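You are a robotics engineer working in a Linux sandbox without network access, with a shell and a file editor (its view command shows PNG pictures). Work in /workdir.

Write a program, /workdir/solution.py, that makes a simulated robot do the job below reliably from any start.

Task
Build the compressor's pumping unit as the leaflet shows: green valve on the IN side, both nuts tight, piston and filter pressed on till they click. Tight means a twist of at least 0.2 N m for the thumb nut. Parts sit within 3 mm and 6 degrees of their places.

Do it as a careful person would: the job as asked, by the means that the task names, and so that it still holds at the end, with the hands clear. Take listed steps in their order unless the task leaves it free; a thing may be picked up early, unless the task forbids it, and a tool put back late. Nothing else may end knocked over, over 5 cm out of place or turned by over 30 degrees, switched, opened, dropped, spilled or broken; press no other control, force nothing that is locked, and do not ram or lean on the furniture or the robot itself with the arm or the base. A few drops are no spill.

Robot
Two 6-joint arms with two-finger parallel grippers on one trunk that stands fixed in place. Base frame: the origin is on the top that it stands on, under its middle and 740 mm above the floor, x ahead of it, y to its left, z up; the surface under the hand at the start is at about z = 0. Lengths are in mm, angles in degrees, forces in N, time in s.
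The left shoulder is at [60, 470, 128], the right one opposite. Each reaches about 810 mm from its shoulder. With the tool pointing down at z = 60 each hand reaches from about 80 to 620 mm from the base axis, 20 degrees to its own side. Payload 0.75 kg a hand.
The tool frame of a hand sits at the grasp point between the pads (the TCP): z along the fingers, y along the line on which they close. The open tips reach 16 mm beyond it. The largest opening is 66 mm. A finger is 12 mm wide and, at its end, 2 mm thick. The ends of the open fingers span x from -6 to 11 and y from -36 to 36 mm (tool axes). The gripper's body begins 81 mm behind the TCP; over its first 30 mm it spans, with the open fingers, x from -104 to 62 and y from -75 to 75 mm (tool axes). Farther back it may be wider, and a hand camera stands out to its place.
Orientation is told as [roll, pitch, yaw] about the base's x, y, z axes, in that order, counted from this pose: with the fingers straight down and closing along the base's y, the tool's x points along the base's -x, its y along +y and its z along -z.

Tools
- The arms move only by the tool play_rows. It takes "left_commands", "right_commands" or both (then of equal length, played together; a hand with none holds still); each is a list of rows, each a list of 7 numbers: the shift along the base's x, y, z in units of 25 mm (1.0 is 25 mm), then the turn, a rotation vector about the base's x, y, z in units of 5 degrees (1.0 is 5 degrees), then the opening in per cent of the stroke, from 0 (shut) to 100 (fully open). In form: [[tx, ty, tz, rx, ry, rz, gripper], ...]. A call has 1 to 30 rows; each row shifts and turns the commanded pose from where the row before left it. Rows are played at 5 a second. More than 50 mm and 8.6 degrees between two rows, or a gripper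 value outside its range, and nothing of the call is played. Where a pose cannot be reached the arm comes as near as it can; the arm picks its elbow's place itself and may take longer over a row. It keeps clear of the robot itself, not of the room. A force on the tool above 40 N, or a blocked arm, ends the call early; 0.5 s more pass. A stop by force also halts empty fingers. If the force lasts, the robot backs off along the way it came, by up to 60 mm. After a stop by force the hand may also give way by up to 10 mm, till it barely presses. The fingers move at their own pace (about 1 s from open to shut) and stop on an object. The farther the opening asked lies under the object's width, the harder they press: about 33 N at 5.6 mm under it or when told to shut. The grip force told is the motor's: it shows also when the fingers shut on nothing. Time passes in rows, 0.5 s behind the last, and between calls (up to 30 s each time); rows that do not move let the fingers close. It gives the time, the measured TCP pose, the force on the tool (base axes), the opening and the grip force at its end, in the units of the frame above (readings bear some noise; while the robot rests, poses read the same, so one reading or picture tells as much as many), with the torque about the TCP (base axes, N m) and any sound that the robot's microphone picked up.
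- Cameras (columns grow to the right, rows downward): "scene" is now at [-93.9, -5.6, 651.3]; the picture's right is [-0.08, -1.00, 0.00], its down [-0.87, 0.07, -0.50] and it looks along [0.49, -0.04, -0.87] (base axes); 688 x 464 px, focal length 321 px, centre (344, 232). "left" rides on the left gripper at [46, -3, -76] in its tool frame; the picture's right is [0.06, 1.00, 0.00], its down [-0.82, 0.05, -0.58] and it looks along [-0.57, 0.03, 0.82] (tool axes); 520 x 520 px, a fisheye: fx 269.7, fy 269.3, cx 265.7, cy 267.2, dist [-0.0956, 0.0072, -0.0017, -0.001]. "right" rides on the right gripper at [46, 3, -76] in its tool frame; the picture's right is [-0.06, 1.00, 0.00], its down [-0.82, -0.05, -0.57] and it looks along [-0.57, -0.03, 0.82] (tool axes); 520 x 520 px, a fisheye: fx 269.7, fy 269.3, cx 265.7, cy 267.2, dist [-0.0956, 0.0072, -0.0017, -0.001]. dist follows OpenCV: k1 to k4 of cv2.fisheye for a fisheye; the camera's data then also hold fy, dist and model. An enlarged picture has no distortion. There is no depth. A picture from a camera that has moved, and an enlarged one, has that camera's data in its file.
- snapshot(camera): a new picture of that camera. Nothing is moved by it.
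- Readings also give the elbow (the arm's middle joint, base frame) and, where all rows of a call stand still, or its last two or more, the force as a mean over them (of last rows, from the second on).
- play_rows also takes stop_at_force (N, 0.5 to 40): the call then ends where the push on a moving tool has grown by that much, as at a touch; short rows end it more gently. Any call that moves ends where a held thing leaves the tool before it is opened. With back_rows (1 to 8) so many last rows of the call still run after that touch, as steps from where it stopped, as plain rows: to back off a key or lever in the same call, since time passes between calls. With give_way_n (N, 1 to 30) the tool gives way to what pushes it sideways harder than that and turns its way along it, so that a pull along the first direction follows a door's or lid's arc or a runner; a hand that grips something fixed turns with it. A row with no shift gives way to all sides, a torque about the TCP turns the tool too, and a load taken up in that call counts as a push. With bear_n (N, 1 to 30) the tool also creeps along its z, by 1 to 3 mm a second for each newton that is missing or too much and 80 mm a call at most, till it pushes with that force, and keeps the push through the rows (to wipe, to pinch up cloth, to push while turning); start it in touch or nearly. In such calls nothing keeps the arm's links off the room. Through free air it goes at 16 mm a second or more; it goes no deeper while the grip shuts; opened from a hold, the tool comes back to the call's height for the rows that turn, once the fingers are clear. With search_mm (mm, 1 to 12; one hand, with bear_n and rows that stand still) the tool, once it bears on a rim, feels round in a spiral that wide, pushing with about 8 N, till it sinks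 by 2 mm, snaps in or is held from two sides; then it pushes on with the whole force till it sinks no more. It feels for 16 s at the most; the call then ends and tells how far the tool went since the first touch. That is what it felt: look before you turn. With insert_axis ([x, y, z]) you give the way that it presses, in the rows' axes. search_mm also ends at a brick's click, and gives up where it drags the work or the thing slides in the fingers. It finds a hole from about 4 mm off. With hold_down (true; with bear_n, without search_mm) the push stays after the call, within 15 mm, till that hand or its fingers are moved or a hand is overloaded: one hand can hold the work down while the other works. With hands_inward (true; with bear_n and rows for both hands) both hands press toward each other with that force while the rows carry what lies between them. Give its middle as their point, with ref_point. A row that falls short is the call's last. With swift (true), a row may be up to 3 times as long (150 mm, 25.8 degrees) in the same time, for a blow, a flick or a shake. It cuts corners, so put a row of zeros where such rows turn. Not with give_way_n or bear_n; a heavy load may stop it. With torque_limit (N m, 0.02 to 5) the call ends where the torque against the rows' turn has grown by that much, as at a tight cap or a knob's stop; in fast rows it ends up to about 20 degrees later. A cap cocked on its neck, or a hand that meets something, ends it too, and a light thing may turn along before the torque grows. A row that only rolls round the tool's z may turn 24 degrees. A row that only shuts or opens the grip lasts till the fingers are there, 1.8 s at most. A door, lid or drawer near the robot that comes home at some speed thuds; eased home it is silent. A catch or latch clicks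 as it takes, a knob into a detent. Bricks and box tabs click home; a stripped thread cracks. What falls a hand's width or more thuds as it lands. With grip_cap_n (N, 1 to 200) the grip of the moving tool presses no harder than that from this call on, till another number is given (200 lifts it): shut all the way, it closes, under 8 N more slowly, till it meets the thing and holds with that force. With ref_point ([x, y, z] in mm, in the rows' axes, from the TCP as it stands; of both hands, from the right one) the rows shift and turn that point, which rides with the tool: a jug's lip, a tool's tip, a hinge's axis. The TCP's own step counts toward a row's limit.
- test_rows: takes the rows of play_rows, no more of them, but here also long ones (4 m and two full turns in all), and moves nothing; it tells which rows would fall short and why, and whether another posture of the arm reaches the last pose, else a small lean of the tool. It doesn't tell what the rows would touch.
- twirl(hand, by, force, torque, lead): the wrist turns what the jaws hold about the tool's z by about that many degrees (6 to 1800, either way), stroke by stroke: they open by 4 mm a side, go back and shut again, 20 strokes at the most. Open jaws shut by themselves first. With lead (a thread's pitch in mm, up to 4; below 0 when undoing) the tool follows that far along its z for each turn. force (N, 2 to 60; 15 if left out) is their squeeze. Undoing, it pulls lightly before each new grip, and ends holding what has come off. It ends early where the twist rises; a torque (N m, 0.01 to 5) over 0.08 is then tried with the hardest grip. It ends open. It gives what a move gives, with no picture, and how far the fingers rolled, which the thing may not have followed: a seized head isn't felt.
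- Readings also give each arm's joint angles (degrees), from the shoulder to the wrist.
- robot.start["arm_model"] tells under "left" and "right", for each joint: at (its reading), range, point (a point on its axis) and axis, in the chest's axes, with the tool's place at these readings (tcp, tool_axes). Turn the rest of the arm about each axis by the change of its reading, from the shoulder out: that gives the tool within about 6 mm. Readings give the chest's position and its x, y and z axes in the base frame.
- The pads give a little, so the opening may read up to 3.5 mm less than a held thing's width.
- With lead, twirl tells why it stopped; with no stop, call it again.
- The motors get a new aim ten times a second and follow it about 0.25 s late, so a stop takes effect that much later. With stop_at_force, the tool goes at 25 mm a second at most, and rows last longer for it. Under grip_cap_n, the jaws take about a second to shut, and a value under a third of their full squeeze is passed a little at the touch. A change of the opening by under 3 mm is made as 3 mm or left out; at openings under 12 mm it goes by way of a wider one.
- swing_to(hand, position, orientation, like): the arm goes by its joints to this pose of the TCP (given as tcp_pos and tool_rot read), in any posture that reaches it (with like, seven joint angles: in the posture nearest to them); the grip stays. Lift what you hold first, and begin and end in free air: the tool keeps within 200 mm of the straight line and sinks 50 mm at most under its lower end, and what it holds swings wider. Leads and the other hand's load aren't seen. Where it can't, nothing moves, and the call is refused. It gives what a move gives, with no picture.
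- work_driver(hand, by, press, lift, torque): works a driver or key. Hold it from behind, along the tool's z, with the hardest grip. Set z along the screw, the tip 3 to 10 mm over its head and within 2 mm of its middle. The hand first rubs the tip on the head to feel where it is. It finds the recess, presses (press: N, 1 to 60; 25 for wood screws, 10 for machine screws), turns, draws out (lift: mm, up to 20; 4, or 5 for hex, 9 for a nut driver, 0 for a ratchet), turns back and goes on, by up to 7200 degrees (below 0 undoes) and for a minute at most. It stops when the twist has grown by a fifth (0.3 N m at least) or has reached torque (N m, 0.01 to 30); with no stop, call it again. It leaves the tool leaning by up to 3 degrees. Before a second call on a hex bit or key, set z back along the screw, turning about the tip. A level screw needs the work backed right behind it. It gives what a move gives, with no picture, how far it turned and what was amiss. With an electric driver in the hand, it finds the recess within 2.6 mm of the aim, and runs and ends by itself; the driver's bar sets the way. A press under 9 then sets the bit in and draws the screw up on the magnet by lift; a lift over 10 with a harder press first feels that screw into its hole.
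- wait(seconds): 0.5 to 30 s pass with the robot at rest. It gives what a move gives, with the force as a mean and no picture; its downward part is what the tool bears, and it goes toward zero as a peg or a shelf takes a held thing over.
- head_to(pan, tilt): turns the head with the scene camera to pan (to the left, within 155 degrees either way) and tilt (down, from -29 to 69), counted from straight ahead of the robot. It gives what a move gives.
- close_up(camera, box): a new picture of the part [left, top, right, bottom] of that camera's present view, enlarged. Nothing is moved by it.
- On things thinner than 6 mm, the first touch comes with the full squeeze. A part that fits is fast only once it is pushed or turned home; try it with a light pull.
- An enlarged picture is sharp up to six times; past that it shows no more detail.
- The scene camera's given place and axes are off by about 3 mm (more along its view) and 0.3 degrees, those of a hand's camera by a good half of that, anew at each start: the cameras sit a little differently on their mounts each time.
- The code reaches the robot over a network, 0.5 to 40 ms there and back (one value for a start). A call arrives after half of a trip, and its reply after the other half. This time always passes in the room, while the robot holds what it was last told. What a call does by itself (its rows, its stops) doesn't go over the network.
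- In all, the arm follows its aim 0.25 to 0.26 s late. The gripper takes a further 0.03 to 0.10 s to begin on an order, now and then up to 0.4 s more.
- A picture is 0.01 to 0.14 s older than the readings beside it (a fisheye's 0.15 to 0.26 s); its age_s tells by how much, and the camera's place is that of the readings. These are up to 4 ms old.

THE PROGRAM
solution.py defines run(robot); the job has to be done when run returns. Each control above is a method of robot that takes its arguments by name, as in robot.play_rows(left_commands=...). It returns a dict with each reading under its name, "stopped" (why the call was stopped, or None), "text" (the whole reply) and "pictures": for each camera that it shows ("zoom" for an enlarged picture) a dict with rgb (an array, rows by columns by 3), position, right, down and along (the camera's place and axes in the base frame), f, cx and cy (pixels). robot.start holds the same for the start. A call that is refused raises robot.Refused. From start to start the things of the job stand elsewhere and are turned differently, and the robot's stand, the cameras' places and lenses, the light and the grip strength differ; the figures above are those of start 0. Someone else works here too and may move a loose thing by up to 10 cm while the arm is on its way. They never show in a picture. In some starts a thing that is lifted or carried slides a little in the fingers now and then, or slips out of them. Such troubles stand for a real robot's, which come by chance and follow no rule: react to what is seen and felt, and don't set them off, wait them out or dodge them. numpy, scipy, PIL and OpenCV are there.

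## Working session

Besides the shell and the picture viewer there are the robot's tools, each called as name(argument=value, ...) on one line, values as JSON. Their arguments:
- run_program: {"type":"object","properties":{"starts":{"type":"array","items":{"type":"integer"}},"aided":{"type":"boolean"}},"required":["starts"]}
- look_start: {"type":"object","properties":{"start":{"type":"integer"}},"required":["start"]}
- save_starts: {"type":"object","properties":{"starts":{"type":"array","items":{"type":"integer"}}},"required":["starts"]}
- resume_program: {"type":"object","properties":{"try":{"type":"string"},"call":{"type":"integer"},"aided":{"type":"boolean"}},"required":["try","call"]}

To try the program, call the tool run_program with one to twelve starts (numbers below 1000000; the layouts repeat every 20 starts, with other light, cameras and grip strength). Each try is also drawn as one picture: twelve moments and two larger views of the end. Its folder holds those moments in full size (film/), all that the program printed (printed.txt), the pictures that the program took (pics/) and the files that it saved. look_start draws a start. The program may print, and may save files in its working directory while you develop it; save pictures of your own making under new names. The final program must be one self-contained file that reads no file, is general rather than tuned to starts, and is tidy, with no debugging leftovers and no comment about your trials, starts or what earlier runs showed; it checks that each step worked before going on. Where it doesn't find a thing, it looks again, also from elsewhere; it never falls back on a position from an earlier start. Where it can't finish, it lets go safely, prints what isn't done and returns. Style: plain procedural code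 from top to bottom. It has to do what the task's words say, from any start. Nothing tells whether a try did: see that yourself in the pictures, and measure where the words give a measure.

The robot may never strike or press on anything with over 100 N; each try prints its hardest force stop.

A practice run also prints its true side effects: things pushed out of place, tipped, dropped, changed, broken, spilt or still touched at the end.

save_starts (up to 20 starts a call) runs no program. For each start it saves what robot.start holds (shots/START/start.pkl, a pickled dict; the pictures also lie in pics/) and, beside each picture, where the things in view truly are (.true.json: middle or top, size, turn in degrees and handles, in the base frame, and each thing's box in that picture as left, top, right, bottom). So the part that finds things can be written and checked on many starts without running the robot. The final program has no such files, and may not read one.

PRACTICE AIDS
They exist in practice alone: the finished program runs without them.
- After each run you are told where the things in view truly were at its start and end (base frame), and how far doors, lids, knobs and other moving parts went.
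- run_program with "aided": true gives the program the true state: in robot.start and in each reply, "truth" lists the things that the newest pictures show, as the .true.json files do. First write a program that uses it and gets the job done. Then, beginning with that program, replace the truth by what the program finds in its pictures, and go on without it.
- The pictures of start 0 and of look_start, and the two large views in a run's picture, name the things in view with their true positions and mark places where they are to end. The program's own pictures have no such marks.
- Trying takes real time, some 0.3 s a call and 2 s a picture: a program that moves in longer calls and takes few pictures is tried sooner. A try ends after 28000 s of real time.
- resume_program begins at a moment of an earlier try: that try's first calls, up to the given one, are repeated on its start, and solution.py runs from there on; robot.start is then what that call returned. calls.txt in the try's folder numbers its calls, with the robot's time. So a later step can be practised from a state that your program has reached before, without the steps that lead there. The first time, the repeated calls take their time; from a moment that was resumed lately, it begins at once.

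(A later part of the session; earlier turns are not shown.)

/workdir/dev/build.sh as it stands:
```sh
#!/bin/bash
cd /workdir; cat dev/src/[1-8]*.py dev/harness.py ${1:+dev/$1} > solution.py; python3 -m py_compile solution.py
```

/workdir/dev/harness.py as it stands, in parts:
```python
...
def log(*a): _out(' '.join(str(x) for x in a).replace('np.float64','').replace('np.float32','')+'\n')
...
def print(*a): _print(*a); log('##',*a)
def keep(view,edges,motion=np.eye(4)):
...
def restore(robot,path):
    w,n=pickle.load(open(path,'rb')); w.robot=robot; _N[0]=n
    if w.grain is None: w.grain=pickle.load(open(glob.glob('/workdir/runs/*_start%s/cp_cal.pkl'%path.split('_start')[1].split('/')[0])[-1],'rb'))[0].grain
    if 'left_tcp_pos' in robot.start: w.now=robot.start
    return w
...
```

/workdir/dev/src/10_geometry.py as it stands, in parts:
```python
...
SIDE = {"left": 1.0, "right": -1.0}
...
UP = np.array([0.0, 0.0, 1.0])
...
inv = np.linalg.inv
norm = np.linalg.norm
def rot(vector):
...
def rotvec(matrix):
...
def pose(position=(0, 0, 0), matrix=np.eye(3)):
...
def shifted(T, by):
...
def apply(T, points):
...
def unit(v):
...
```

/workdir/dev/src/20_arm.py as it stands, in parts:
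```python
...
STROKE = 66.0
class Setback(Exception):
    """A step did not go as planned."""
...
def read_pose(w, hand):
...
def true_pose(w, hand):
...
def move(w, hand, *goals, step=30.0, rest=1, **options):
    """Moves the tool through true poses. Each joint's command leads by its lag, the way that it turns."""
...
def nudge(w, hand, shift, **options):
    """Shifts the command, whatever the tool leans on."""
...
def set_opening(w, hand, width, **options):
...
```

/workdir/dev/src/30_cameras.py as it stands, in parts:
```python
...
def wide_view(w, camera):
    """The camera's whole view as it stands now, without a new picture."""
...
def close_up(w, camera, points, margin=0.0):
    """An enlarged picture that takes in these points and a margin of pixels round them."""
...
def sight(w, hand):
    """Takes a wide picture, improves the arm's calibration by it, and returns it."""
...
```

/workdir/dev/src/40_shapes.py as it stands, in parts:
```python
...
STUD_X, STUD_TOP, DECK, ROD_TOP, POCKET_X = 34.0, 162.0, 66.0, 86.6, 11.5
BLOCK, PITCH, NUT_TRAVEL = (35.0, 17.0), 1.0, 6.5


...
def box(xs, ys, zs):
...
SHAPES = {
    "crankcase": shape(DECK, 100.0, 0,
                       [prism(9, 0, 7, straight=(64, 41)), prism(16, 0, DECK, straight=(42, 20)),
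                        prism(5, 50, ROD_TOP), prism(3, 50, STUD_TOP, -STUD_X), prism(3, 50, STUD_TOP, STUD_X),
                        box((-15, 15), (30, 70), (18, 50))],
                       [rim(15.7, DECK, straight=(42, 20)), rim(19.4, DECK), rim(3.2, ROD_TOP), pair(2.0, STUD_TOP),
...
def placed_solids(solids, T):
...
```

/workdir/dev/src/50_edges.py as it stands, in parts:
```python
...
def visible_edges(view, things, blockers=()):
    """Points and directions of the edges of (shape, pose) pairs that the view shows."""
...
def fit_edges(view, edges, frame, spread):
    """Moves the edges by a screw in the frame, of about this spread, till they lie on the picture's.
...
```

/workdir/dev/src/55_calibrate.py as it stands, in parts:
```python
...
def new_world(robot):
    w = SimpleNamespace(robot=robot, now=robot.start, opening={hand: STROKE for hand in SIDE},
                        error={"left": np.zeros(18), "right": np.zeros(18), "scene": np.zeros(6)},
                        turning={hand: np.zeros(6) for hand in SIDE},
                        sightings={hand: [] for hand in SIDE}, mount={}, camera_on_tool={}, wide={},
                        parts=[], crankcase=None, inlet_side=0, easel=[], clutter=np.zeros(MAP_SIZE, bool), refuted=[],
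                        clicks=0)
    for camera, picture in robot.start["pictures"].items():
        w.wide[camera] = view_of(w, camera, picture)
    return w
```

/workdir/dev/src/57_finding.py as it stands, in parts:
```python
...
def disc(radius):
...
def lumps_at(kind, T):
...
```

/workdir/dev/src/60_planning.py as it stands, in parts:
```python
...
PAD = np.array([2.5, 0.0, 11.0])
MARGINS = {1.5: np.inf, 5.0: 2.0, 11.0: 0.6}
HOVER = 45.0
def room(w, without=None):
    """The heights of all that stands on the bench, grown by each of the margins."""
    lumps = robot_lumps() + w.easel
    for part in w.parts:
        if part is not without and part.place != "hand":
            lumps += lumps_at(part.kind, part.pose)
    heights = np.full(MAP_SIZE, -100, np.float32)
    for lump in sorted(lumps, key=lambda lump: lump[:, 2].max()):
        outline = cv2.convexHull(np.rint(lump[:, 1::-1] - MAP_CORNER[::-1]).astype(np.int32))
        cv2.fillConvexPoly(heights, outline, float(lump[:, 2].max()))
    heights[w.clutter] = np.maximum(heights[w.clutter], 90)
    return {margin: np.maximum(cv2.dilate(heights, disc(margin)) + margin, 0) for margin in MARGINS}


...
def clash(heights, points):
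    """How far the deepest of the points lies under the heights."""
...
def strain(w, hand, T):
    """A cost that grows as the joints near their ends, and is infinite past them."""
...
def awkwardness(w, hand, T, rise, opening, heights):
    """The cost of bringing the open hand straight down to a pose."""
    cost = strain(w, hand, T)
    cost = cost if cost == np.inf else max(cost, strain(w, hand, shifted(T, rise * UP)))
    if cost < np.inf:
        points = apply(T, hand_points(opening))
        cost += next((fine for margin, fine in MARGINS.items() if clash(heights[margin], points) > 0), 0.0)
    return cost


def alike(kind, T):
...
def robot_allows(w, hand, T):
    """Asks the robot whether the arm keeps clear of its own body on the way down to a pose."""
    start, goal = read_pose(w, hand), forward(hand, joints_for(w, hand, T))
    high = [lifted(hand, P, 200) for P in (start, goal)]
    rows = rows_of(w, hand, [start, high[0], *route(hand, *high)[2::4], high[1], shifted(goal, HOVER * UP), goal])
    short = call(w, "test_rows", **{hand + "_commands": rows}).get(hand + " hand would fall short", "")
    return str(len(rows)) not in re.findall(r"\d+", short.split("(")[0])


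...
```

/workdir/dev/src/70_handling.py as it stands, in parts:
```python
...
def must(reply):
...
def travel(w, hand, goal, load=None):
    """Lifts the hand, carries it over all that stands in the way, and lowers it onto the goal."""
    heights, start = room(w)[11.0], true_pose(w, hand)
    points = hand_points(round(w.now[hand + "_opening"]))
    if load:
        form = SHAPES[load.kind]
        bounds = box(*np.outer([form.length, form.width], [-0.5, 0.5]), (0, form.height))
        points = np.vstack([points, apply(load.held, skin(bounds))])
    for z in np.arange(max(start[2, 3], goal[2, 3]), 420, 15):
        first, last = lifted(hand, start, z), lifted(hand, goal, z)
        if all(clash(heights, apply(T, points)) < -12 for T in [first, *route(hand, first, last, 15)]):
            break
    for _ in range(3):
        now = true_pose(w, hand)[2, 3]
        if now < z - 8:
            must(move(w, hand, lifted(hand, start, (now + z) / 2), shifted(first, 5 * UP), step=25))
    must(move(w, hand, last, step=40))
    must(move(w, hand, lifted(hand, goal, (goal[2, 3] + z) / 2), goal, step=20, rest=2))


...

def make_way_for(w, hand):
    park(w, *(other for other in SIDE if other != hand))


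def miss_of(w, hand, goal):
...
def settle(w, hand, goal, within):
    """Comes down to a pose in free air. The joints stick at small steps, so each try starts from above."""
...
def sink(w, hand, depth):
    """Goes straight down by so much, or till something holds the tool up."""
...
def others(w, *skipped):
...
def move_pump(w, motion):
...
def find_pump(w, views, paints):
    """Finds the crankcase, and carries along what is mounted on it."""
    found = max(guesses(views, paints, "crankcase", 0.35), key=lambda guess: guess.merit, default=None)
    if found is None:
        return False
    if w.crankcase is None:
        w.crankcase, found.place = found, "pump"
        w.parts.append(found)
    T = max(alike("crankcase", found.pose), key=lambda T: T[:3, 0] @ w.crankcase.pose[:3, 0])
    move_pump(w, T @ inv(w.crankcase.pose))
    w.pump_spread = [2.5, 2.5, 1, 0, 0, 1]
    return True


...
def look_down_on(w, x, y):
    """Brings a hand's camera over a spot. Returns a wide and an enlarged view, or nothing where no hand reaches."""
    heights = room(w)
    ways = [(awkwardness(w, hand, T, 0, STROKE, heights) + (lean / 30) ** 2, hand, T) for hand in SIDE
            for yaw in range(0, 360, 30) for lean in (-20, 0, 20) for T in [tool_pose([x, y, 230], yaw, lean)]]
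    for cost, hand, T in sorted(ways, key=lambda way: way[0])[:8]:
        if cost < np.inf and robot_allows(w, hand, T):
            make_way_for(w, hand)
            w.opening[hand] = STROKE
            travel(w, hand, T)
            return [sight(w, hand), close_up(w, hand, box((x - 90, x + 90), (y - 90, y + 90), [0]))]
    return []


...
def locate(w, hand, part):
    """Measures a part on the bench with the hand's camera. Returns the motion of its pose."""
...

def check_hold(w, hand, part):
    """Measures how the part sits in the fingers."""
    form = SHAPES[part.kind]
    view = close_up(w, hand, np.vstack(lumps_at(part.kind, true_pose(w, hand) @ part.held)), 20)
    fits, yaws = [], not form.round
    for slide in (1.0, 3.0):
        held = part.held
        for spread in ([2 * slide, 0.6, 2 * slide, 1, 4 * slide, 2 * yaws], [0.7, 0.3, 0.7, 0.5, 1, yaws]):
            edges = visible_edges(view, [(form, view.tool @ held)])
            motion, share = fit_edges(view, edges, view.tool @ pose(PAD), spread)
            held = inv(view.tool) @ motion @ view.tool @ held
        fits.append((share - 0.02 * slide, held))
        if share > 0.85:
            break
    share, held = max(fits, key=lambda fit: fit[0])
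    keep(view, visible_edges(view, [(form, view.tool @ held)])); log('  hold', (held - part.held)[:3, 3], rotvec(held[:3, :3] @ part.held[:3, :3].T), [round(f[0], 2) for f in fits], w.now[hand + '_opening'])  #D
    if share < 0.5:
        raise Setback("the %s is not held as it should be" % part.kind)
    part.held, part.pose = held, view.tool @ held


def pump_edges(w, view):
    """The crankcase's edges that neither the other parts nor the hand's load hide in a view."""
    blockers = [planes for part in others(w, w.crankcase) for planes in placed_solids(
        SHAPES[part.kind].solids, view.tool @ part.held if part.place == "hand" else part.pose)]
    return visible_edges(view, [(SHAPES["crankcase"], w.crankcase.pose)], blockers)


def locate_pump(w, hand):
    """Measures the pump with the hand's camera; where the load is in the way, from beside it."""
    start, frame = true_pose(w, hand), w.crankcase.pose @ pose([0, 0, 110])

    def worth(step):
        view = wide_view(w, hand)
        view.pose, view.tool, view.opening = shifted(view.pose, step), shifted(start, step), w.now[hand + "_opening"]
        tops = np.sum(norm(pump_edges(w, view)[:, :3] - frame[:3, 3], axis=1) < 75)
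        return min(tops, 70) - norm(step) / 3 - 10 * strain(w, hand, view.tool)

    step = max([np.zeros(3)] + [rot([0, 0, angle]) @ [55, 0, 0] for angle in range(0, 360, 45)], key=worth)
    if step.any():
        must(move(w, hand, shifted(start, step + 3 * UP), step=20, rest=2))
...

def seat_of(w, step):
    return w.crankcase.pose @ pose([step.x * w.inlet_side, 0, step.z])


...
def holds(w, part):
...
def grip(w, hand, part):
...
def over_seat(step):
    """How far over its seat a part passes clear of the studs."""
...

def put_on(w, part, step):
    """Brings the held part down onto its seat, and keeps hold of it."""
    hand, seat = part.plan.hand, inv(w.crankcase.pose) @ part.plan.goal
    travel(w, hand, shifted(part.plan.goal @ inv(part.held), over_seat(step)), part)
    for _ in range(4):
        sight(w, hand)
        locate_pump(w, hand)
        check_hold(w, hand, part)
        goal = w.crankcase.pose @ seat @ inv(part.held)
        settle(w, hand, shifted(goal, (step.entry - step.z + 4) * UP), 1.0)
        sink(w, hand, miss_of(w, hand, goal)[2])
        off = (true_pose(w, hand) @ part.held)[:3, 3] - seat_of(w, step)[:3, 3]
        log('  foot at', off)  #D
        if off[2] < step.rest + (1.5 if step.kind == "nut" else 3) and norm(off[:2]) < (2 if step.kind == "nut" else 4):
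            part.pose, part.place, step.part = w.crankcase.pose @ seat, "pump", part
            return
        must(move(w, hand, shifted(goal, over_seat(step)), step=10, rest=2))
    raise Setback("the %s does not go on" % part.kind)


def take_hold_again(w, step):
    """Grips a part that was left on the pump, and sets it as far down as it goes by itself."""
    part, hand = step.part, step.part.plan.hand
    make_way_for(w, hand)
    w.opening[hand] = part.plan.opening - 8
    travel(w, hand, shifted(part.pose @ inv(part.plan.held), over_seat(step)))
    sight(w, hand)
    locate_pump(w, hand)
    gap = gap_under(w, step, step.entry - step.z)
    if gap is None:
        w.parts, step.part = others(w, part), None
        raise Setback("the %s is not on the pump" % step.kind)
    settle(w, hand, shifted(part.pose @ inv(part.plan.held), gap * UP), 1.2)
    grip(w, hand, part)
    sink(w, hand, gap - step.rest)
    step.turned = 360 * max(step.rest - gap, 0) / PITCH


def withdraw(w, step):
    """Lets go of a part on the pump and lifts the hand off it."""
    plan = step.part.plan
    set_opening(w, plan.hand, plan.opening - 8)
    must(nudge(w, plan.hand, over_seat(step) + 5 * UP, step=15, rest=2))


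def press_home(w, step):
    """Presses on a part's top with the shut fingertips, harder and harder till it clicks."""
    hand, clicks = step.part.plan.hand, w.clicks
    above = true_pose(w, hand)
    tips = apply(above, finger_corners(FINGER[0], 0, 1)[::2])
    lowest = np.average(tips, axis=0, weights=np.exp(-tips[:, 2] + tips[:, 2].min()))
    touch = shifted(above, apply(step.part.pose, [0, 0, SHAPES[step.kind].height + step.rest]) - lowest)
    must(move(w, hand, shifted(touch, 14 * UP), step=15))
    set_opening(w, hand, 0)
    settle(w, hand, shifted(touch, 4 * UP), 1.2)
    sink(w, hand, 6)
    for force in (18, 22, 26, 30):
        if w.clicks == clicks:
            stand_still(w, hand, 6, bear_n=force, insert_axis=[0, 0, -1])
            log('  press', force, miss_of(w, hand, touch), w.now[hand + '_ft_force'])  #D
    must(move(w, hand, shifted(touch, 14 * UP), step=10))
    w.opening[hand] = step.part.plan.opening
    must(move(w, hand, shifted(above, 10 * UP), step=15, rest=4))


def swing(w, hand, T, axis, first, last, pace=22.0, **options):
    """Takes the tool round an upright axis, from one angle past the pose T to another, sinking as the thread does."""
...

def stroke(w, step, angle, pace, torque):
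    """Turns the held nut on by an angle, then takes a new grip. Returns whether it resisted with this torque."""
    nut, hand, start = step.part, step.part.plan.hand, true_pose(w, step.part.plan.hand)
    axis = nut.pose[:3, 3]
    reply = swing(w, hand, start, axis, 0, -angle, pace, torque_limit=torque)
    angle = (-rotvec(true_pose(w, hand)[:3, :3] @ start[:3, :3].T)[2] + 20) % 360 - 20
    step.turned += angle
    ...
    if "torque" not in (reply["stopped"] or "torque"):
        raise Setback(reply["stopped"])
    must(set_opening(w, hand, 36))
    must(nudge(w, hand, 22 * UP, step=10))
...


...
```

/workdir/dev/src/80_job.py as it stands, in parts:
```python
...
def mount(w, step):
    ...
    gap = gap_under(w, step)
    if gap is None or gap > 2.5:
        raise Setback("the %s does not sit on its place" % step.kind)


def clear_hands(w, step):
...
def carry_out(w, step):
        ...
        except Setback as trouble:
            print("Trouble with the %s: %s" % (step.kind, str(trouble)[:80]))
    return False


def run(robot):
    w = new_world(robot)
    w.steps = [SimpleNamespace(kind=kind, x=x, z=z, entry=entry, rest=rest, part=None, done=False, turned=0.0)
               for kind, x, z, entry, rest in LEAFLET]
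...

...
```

```bash
cd /workdir
python3 - <<'E'
import re
def sub(p,old,new):
    s=open(p).read(); assert s.count(old)==1,(p,old[:60],s.count(old)); open(p,'w').write(s.replace(old,new))
def between(p,a,b,new):
    s=open(p).read(); i=s.index(a); j=s.index(b,i) if b else len(s); open(p,'w').write(s[:i]+new+s[j:])
P='dev/src/60_planning.py'; H='dev/src/70_handling.py'; J='dev/src/80_job.py'
sub(P,"MARGINS = {1.5: np.inf, 5.0: 2.0, 11.0: 0.6}","MARGINS = {1.5: np.inf, 3.0: 4.0, 5.0: 2.0, 8.0: 0.9, 11.0: 0.4}")
sub(P,"disc(margin)) + margin, 0)","disc(margin)) + 1.3 + margin / 8, 0)")
sub(P,'''for margin, fine in MARGINS.items() if clash(heights[margin], points) > 0), 0.0)
    return cost
''','''for margin, fine in MARGINS.items() if clash(heights[margin], points) > 0), 0.0)
        cost += sum(1.5 for P in w.setbacks if norm((P - T)[:2, 3]) < 25 and norm((P - T)[:3, :3]) < 0.5)
    return cost
''')
sub(P,'''"""The cost of bringing the open hand straight down to a pose."""''','''"""The cost of bringing the open hand straight down to a pose. Poses that have met a setback cost more."""''')
sub(P,'''    start, goal = read_pose(w, hand), forward''','''    make_way_for(w, hand)
    start, goal = read_pose(w, hand), forward''')
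sub('dev/src/55_calibrate.py',"clicks=0)","setbacks=[], clicks=0)")
sub(H,"< -12 for T","< -20 for T")
sub(H,"    w.pump_spread = [2.5, 2.5, 1, 0, 0, 1]\n","")
sub(H,'''            make_way_for(w, hand)
            w.opening[hand] = STROKE''','''            w.opening[hand] = STROKE''')
with open('dev/src/50_edges.py') as f: s=f.read()
s=s.rstrip()+'''


def refit(view, kind, T, frame, spread, blockers=()):
    """Fits a part to a view from near its supposed pose, then from farther off. Returns the edges' share and the pose."""
    fits = []
    for widening in (1, 3):
        found = T
        for scale in (widening, 0.35):
            edges = visible_edges(view, [(SHAPES[kind], found)], blockers)
            motion, share = fit_edges(view, edges, frame, scale * np.array(spread))
            found = motion @ found
        fits.append((share - 0.02 * widening, found))
        if share > 0.85:
            break
    share, found = max(fits, key=lambda fit: fit[0])
    keep(view, visible_edges(view, [(SHAPES[kind], found)], blockers)); log('  fit', kind, (found - T)[:3, 3], rotvec(found[:3, :3] @ T[:3, :3].T), [round(f[0], 2) for f in fits], len(edges))  #D
    return share, found


'''
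open('dev/src/50_edges.py','w').write(s)
between(H,"def check_hold","def seat_of",'''def check_hold(w, hand, part):
    """Measures how the part sits in the fingers."""
    view = close_up(w, hand, np.vstack(lumps_at(part.kind, true_pose(w, hand) @ part.held)), 20)
    share, found = refit(view, part.kind, view.tool @ part.held, view.tool @ pose(PAD),
                         [2, 0.5, 2, 0.7, 4, 1.5 * (not SHAPES[part.kind].round)])
    if share < 0.5 or not holds(w, part):
        raise Setback("the %s is not held as it should be" % part.kind)
    part.held, part.pose = inv(view.tool) @ found, found


def pump_blockers(w, tool):
    """The solids that may hide the crankcase: the other parts, and the load of a hand in this pose."""
    return [planes for part in others(w, w.crankcase) for planes in placed_solids(
        SHAPES[part.kind].solids, tool @ part.held if part.place == "hand" else part.pose)]


def locate_pump(w, hand):
    """Measures the pump with the hand's camera; where the load is in the way, from beside it."""
    start, frame = true_pose(w, hand), w.crankcase.pose @ pose([0, 0, 110])

    def worth(step):
        view = wide_view(w, hand)
        view.pose, view.tool, view.opening = shifted(view.pose, step), shifted(start, step), w.now[hand + "_opening"]
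        edges = visible_edges(view, [(SHAPES["crankcase"], w.crankcase.pose)], pump_blockers(w, view.tool))
        tops = np.sum(norm(edges[:, :3] - frame[:3, 3], axis=1) < 75)
        return min(tops, 70) - norm(step) / 3 - 10 * strain(w, hand, view.tool)

    step = max([np.zeros(3)] + [rot([0, 0, angle]) @ [55, 0, 0] for angle in range(0, 360, 45)], key=worth)
    if step.any():
        must(move(w, hand, shifted(start, step + 3 * UP), step=20, rest=2))
    view = close_up(w, hand, apply(w.crankcase.pose, box((-55, 55), (-35, 35), (DECK, STUD_TOP))))
    share, found = refit(view, "crankcase", w.crankcase.pose, frame, [1.8, 1.8, 0.5, 0, 0, 0.8],
                         pump_blockers(w, view.tool))
    if share < 0.53:
        raise Setback("the pump is not where it was")
    move_pump(w, found @ inv(w.crankcase.pose))
    if step.any():
        must(move(w, hand, start, step=20))


''')
between(H,"def put_on","def take_hold_again",'''def put_on(w, part, step):
    """Brings the held part down onto its seat, and keeps hold of it. Where it catches, the next try aims aside."""
    hand, seat, aside = part.plan.hand, inv(w.crankcase.pose) @ part.plan.goal, np.zeros(3)
    travel(w, hand, shifted(part.plan.goal @ inv(part.held), over_seat(step)), part)
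    for _ in range(4):
        sight(w, hand)
        check_hold(w, hand, part)
        locate_pump(w, hand)
        goal = shifted(w.crankcase.pose @ seat @ inv(part.held), aside)
        settle(w, hand, shifted(goal, (step.entry - step.z + 4) * UP), 1.0)
        sink(w, hand, miss_of(w, hand, goal)[2] - max(step.rest - 2, 0))
        off = (true_pose(w, hand) @ part.held)[:3, 3] - seat_of(w, step)[:3, 3]
        log('  foot at', off)  #D
        if off[2] < step.rest + (1.5 if step.kind == "nut" else 3) and norm(off[:2]) < (2.5 if step.kind == "nut" else 4):
            part.pose, part.place, step.part = shifted(w.crankcase.pose @ seat, step.rest * UP), "pump", part
            return
        aside = -1.2 * unit(rot([0, 0, 35]) @ off * [1, 1, 0])
        must(move(w, hand, shifted(goal, over_seat(step)), step=10, rest=2))
    raise Setback("the %s does not go on" % part.kind)


''')
between(H,"    settle(w, hand, shifted(part.pose @ inv(part.plan.held), gap * UP), 1.2)","def withdraw",'''    part.pose[2, 3] = seat_of(w, step)[2, 3] + gap
    settle(w, hand, part.pose @ inv(part.plan.held), 1.2)
    grip(w, hand, part)
    sink(w, hand, gap - step.rest)
    part.pose[2, 3] -= max(gap - step.rest, 0)


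''')
sub(H,"apply(step.part.pose, [0, 0, SHAPES[step.kind].height + step.rest])","apply(step.part.pose, [0, 0, SHAPES[step.kind].height])")
between(H,"def stroke",None,'''def stroke(w, nut, angles, pace, limit):
    """Turns the held nut clockwise by way of these angles, up to a torque. Returns the hardest twist that it felt."""
    hand, twist = nut.plan.hand, 0.0
    start = true_pose(w, hand)
    for first, last in zip(angles, angles[1:]):
        reply = swing(w, hand, start, nut.pose[:3, 3], -first, -last, pace, rest=0, torque_limit=limit)
        if "torque" in (reply["stopped"] or ""):
            return limit
        twist = max(twist, must(reply)[hand + "_ft_torque"][2] - WRIST_FRICTION)
    return twist


def new_grip(w, step):
    """Lets go of the nut, turns the hand back above it, finds it anew and grips it."""
    nut, hand = step.part, step.part.plan.hand
    angle = (20 - rotvec((true_pose(w, hand) @ nut.plan.held @ inv(nut.pose))[:3, :3])[2]) % 360 - 20
    nut.pose[2, 3] = max(nut.pose[2, 3] - PITCH * angle / 360, seat_of(w, step)[2, 3])
    must(set_opening(w, hand, nut.plan.opening - 8))
    must(nudge(w, hand, 22 * UP, step=10))
    must(swing(w, hand, shifted(nut.pose @ inv(nut.plan.held), 20 * UP), nut.pose[:3, 3], -max(angle, 5), 0, rest=3))
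    motion = locate(w, hand, nut)
    move_pump(w, pose(motion[:3, 3] * [1, 1, 0]))
    nut.pose[2, 3] += motion[2, 3] / 2
    settle(w, hand, shifted(nut.pose @ inv(nut.plan.held), -2 * UP), 1.4)
    grip(w, hand, nut)


def screw_down(w, step):
    """Runs the held nut down its stud, then wrings it slowly till it has twice withstood the twist asked for."""
    nut, twists = step.part, [0.0]
    for _ in range(14 + int(360 * NUT_TRAVEL / PITCH / nut.plan.sweep)):
        if twists[-1] < SEATED:
            twists.append(stroke(w, nut, [0, nut.plan.sweep], 22.0, SEATED))
        else:
            twists.append(stroke(w, nut, range(0, 31, 6), 3.0, 2 * TIGHT))
        log('  twist %.2f' % twists[-1], 'z %.1f' % nut.pose[2, 3], (inv(true_pose(w, nut.plan.hand)) @ nut.pose)[:3, 3], w.now[nut.plan.hand + '_opening'], w.now[nut.plan.hand + '_grip_force'], truth_of(w, nut))  #D
        if min(twists[-4:]) >= SEATED and sorted(twists[-6:])[-2] >= TIGHT:
            return
        new_grip(w, step)
    raise Setback("the nut does not get tight")


''')
sub('dev/src/40_shapes.py',"BLOCK, PITCH, NUT_TRAVEL = (35.0, 17.0), 1.0, 6.5","BLOCK, PITCH, NUT_TRAVEL = (35.0, 17.0), 1.0, 6.5\nTIGHT, SEATED, WRIST_FRICTION = 0.2, 0.12, 0.04  # N m")
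sub(J,'''            print("Trouble with the %s: %s" % (step.kind, str(trouble)[:80]))
''','''            print("Trouble with the %s: %s" % (step.kind, str(trouble)[:80]))
            w.setbacks += [true_pose(w, hand) for hand in SIDE]
''')
sub(J,", done=False, turned=0.0)",", done=False)")
sub(J,"""    if gap is None or gap > 2.5:
        raise Setback("the %s does not sit on its place" % step.kind)
""","""    if gap is None or gap > 2.5:
        raise Setback("the %s does not sit on its place" % step.kind)
    step.part.pose[2, 3] = seat_of(w, step)[2, 3]
""")
with open('dev/harness.py','a') as f: f.write('''
def truth_of(w,part):
    return [(int(x['yaw']),x['foot_top_z'][0]) for x in w.now.get('truth',[]) if part.kind in x['name'] and norm(np.array(x['centre'])-part.pose[:3,3])<20] or ''
''')
sub('dev/harness.py',"w.robot=robot; _N[0]=n","w.robot=robot; _N[0]=n; w.__dict__.setdefault('setbacks',[])")
E
cat dev/tplan.py dev/truthw.py; dev/build.sh
```

```text
from lib import *
import time
exec(open('truthw.py').read())
L=pickle.load(open('layouts.pkl','rb'))
def robot_allows(w,h,T): return True
import lib; lib.robot_allows=robot_allows
STEPS=[('piston',0,72),('liner',0,62),('finned cylinder',0,66),('valve plate',0,112),('green valve',-11.5,116),('red valve',11.5,116),('head',0,122),('spacer',-34,146),('spacer',34,146),('nut',-34,154),('nut',34,154),('filter',0,146)]
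for s in map(int,sys.argv[1:]):
    w=SimpleNamespace(error={h:np.zeros(18) for h in SIDE}); parts_from_truth(w,L[s],s); out=[]; t0=time.time()
    for k,x,z in STEPS:
        part=[p for p in w.parts if p.kind==k and p.place=='bench'][0]; seat=w.crankcase.pose@pose([x,0,z]); o=k[:3]+':'
        for i in range(4):
            p=plan_move(w,part,seat)
            if p is None: o+='NONE'; break
            o+='%s%d/%d%s'%(p.hand[0].upper(),round(lean_of(p.tool)),round(lean_of(p.goal@inv(p.held))),'!' if p.cost>4 else '')
            if p.sweep: o+='s%d'%p.sweep
            tw=np.degrees(np.arcsin(abs(p.held[1,0]))) if not SHAPES[k].round else 0
            if tw>1: o+='t%d'%round(tw)
            if not p.final and p.goal[2,2]<.9: o+='lie'
            part.pose=p.goal
            if p.final: break
            o+='>'
        part.pose=seat; part.place='pump'; out.append(o)
    print(s,w.crankcase.pose[:2,3].astype(int),' '.join(out),'%.0fs'%(time.time()-t0),flush=True)
KIND={'cylinder liner':'liner','finned cylinder':'finned cylinder','valve plate':'valve plate','inlet valve':'green valve','outlet valve':'red valve','cylinder head':'head','black spacer':'spacer','piston':'piston','thumb nut':'nut','intake filter':'filter'}
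CRANK={10:(230,-120),12:(180,-20),16:(180,-20),18:(230,-120)}
EASEL={10:(540,-100,-88),12:(510,-76,-93),16:(490,-20,-90),18:(540,-130,-88)}
def parts_from_truth(w,truth,layout=None):
    w.parts=[]; c=CRANK.get(layout); e=EASEL.get(layout)
    for t in truth:
        if t['name']=='pump crankcase': c=t['centre'][:2]
        if t['name']=='leaflet': e=(*t['centre'][:2],t['yaw'])
        if t['name'] in KIND:
            k=KIND[t['name']]; lying=45<t['tilt']<135
            w.parts.append(SimpleNamespace(kind=k,pose=resting(k,*t['centre'][:2],t['yaw']+(FILTER_TURN if lying else 0),90 if lying else 0),place='bench'))
    w.crankcase=SimpleNamespace(kind='crankcase',pose=pose([c[0]-10,c[1],0],rot([0,0,-90])),place='pump'); w.parts.append(w.crankcase)
    T=pose([*e[:2],0],rot([0,0,e[2]+90]))@pose([-97,0,0]); w.clutter=np.zeros(MAP_SIZE,bool); w.easel=w.furniture=[apply(T, box((z / 2 - 4, 200), (-212, 212), (0, z + 10))) for z in range(0, 270, 10)]
FILTER_TURN=180
```

```bash
cd /workdir; python3 - <<'E'
p='dev/src/70_handling.py'; s=open(p).read()
s=s.replace("""        check_hold(w, hand, part)
        locate_pump(w, hand)
""","""        locate_pump(w, hand)
        check_hold(w, hand, part)
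"""); open(p,'w').write(s)
E
sed -i 's/w=SimpleNamespace(error={h:np.zeros(18) for h in SIDE})/w=SimpleNamespace(setbacks=[],error={h:np.zeros(18) for h in SIDE})/' dev/tplan.py; dev/build.sh; cat dev/lib.py; cd dev; (OMP_NUM_THREADS=1 python3 tplan.py 0 1 2 3 4 5 6 7 8 9 > /tmp/pa.txt 2>&1 &  OMP_NUM_THREADS=1 python3 tplan.py 10 11 12 13 14 15 16 17 18 19 > /tmp/pb.txt 2>&1; wait); cat /tmp/pa.txt /tmp/pb.txt
```

```text
import glob as _g
for _f in sorted(_g.glob('/workdir/dev/src/[1-8]*.py')): exec(compile(open(_f).read(),_f,'exec'))
import pickle,glob,sys,json,os
from util import montage,loadpic
np.set_printoptions(precision=2,suppress=True,linewidth=170)
def draw(view,edges,T=np.eye(4),col=(255,0,255),im=None,gamma=0.65):
    if im is None: im=np.ascontiguousarray((255*(view.rgb/255.)**gamma).astype(np.uint8))
    for p in project(view,apply(T,edges[:,:3])): cv2.circle(im,(int(p[0]*16),int(p[1]*16)),14,col,-1,cv2.LINE_AA,4)
    return im
0 [320  30] pis:L0/0 lin:L5/5 fin:L5/5 val:R15/15 gre:R-15/-15 red:R-10/-10 hea:R15/15 spa:R20/20 spa:R5/5 nut:R5/5>L0/0s300 nut:R0/0s300 fil:L5/5lie>L-35/55>L5/5 26s
1 [270  80] pis:L0/0 lin:L-15/-15 fin:L0/0 val:L0/0 gre:R-20/-20 red:R-15/-15 hea:L10/10 spa:R25/25 spa:L0/0 nut:L5/5s300 nut:R15/15s120 fil:R-35/55>L5/5 22s
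2 [270  80] pis:L0/0 lin:L0/0 fin:L0/0 val:L5/5 gre:R-20/-20 red:R-15/-15 hea:R25/25 spa:R25/25 spa:L10/10 nut:L25/25s300 nut:R15/15s120 fil:L30/30lie>L-35/55>L0/0 21s
3 [270  80] pis:L0/0 lin:L0/0 fin:L0/0 val:L0/0 gre:R-20/-20 red:R-15/-15 hea:R20/20 spa:R25/25 spa:R10/10 nut:L0/0s300 nut:L5/5s300 fil:R-35/55>L5/5 22s
4 [120  30] pis:L-20/-20 lin:L-25/-25 fin:NONE val:NONE gre:R-25/-25 red:NONE hea:NONE spa:L-45/-45>L-15/-15 spa:NONE nut:L20/20s90 nut:R-25/-25s90 fil:R-35/55>R-25/-25 11s
5 [220 -20] pis:L5/5 lin:L-15/-15 fin:L5/5 val:L10/10 gre:L5/5 red:R-5/-5 hea:R-35/-35 spa:R0/0 spa:R0/0 nut:R0/0s300 nut:R0/0s300 fil:R40/-50!>R0/0 15s
6 [220 -20] pis:L5/5 lin:L5/5 fin:L5/5 val:L15/15 gre:R0/0 red:R0/0 hea:R0/0 spa:R0/0 spa:R0/0 nut:R0/0s300 nut:R0/0s300 fil:R10/10lie>R-35/55>R0/0 24s
7 [270 -20] pis:L5/5 lin:L10/10 fin:L10/10 val:L5/5 gre:L-10/-10 red:L10/10 hea:R0/0 spa:R5/5 spa:R0/0 nut:R0/0s300 nut:R5/5s300 fil:R-40/-40lie>R-35/55>R0/0 21s
8 [320  30] pis:L0/0 lin:L5/5 fin:L5/5 val:L0/0 gre:R-15/-15 red:L10/10 hea:R15/15 spa:R20/20 spa:R5/5 nut:L15/15s300 nut:R0/0s300 fil:L40/-50>L5/5 18s
9 [220 -70] pis:R0/0 lin:L15/15 fin:L15/15 val:R15/15 gre:R0/0 red:R5/5 hea:NONE spa:R-15/-15 spa:R10/10 nut:R-15/-15s210 nut:R0/0s300 fil:R0/0lie>R-35/55>R0/0 20s
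10 [ 220 -120] pis:L-25/-25 lin:L25/25 fin:R0/0 val:L25/25 gre:R0/0 red:R0/0 hea:R0/0 spa:R0/0 spa:R-5/-5 nut:R-5/-5s300 nut:R0/0s300 fil:NONE 12s
11 [320  30] pis:L0/0 lin:L10/10 fin:L10/10 val:L0/0 gre:R-15/-15 red:L0/0 hea:R15/15 spa:L0/0 spa:R5/5 nut:R0/0>L0/0s300 nut:R0/0s300 fil:R-35/55>L5/5 17s
12 [170 -20] pis:L15/15 lin:L15/15 fin:L40/40! val:R15/15 gre:R-15/-15 red:R5/5 hea:R15/15 spa:R-10/-10 spa:R-5/-5 nut:NONE nut:R-40/-40>R0/0s300 fil:R40/-50>R10/10 15s
13 [270  30] pis:R5/5 lin:L0/0 fin:L0/0 val:L0/0 gre:R-10/-10 red:L0/0 hea:R10/10 spa:R20/20 spa:R0/0 nut:R20/20s105 nut:R15/15s225 fil:R-35/55>R10/10 18s
14 [320  30] pis:L0/0 lin:L5/5 fin:L5/5 val:L0/0 gre:L10/10 red:R-10/-10 hea:R15/15 spa:R20/20 spa:R5/5 nut:L25/25s240 nut:R0/0s300 fil:R-35/55>L5/5 18s
15 [220  30] pis:L0/0 lin:L0/0 fin:L0/0 val:L35/35! gre:R5/5 red:R5/5 hea:L5/5 spa:R20/20 spa:R0/0 nut:NONE nut:R0/0s300 fil:L40/-50>R5/5 16s
16 [170 -20] pis:L15/15 lin:R10/10 fin:L20/20 val:L-45/-45! gre:R-10/-10 red:R5/5 hea:R15/15 spa:R-20/-20 spa:R-5/-5 nut:R-10/-10s120 nut:R50/50>R0/0s300 fil:NONE 11s
17 [270  80] pis:L0/0 lin:L-15/-15 fin:L0/0 val:L0/0 gre:L-10/-10 red:L0/0 hea:R20/20 spa:L0/0 spa:R10/10 nut:R0/0>L5/5s300 nut:L-10/-10s300 fil:R-35/55>L5/5 20s
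18 [ 220 -120] pis:R0/0 lin:L30/30 fin:L30/30! val:L25/25 gre:R0/0 red:R0/0 hea:R0/0 spa:R0/0 spa:R0/0 nut:R0/0s300 nut:R0/0s300 fil:R25/25!lie>R-40/50>R0/0 24s
19 [170 -20] pis:L15/15 lin:L15/15 fin:L-45/-45! val:L20/20 gre:R-10/-10 red:R5/5 hea:R-35/-35! spa:R-10/-10 spa:R5/5 nut:R-10/-10s120 nut:R-35/-35>R0/0s300 fil:R40/-50>R10/10 17s
```

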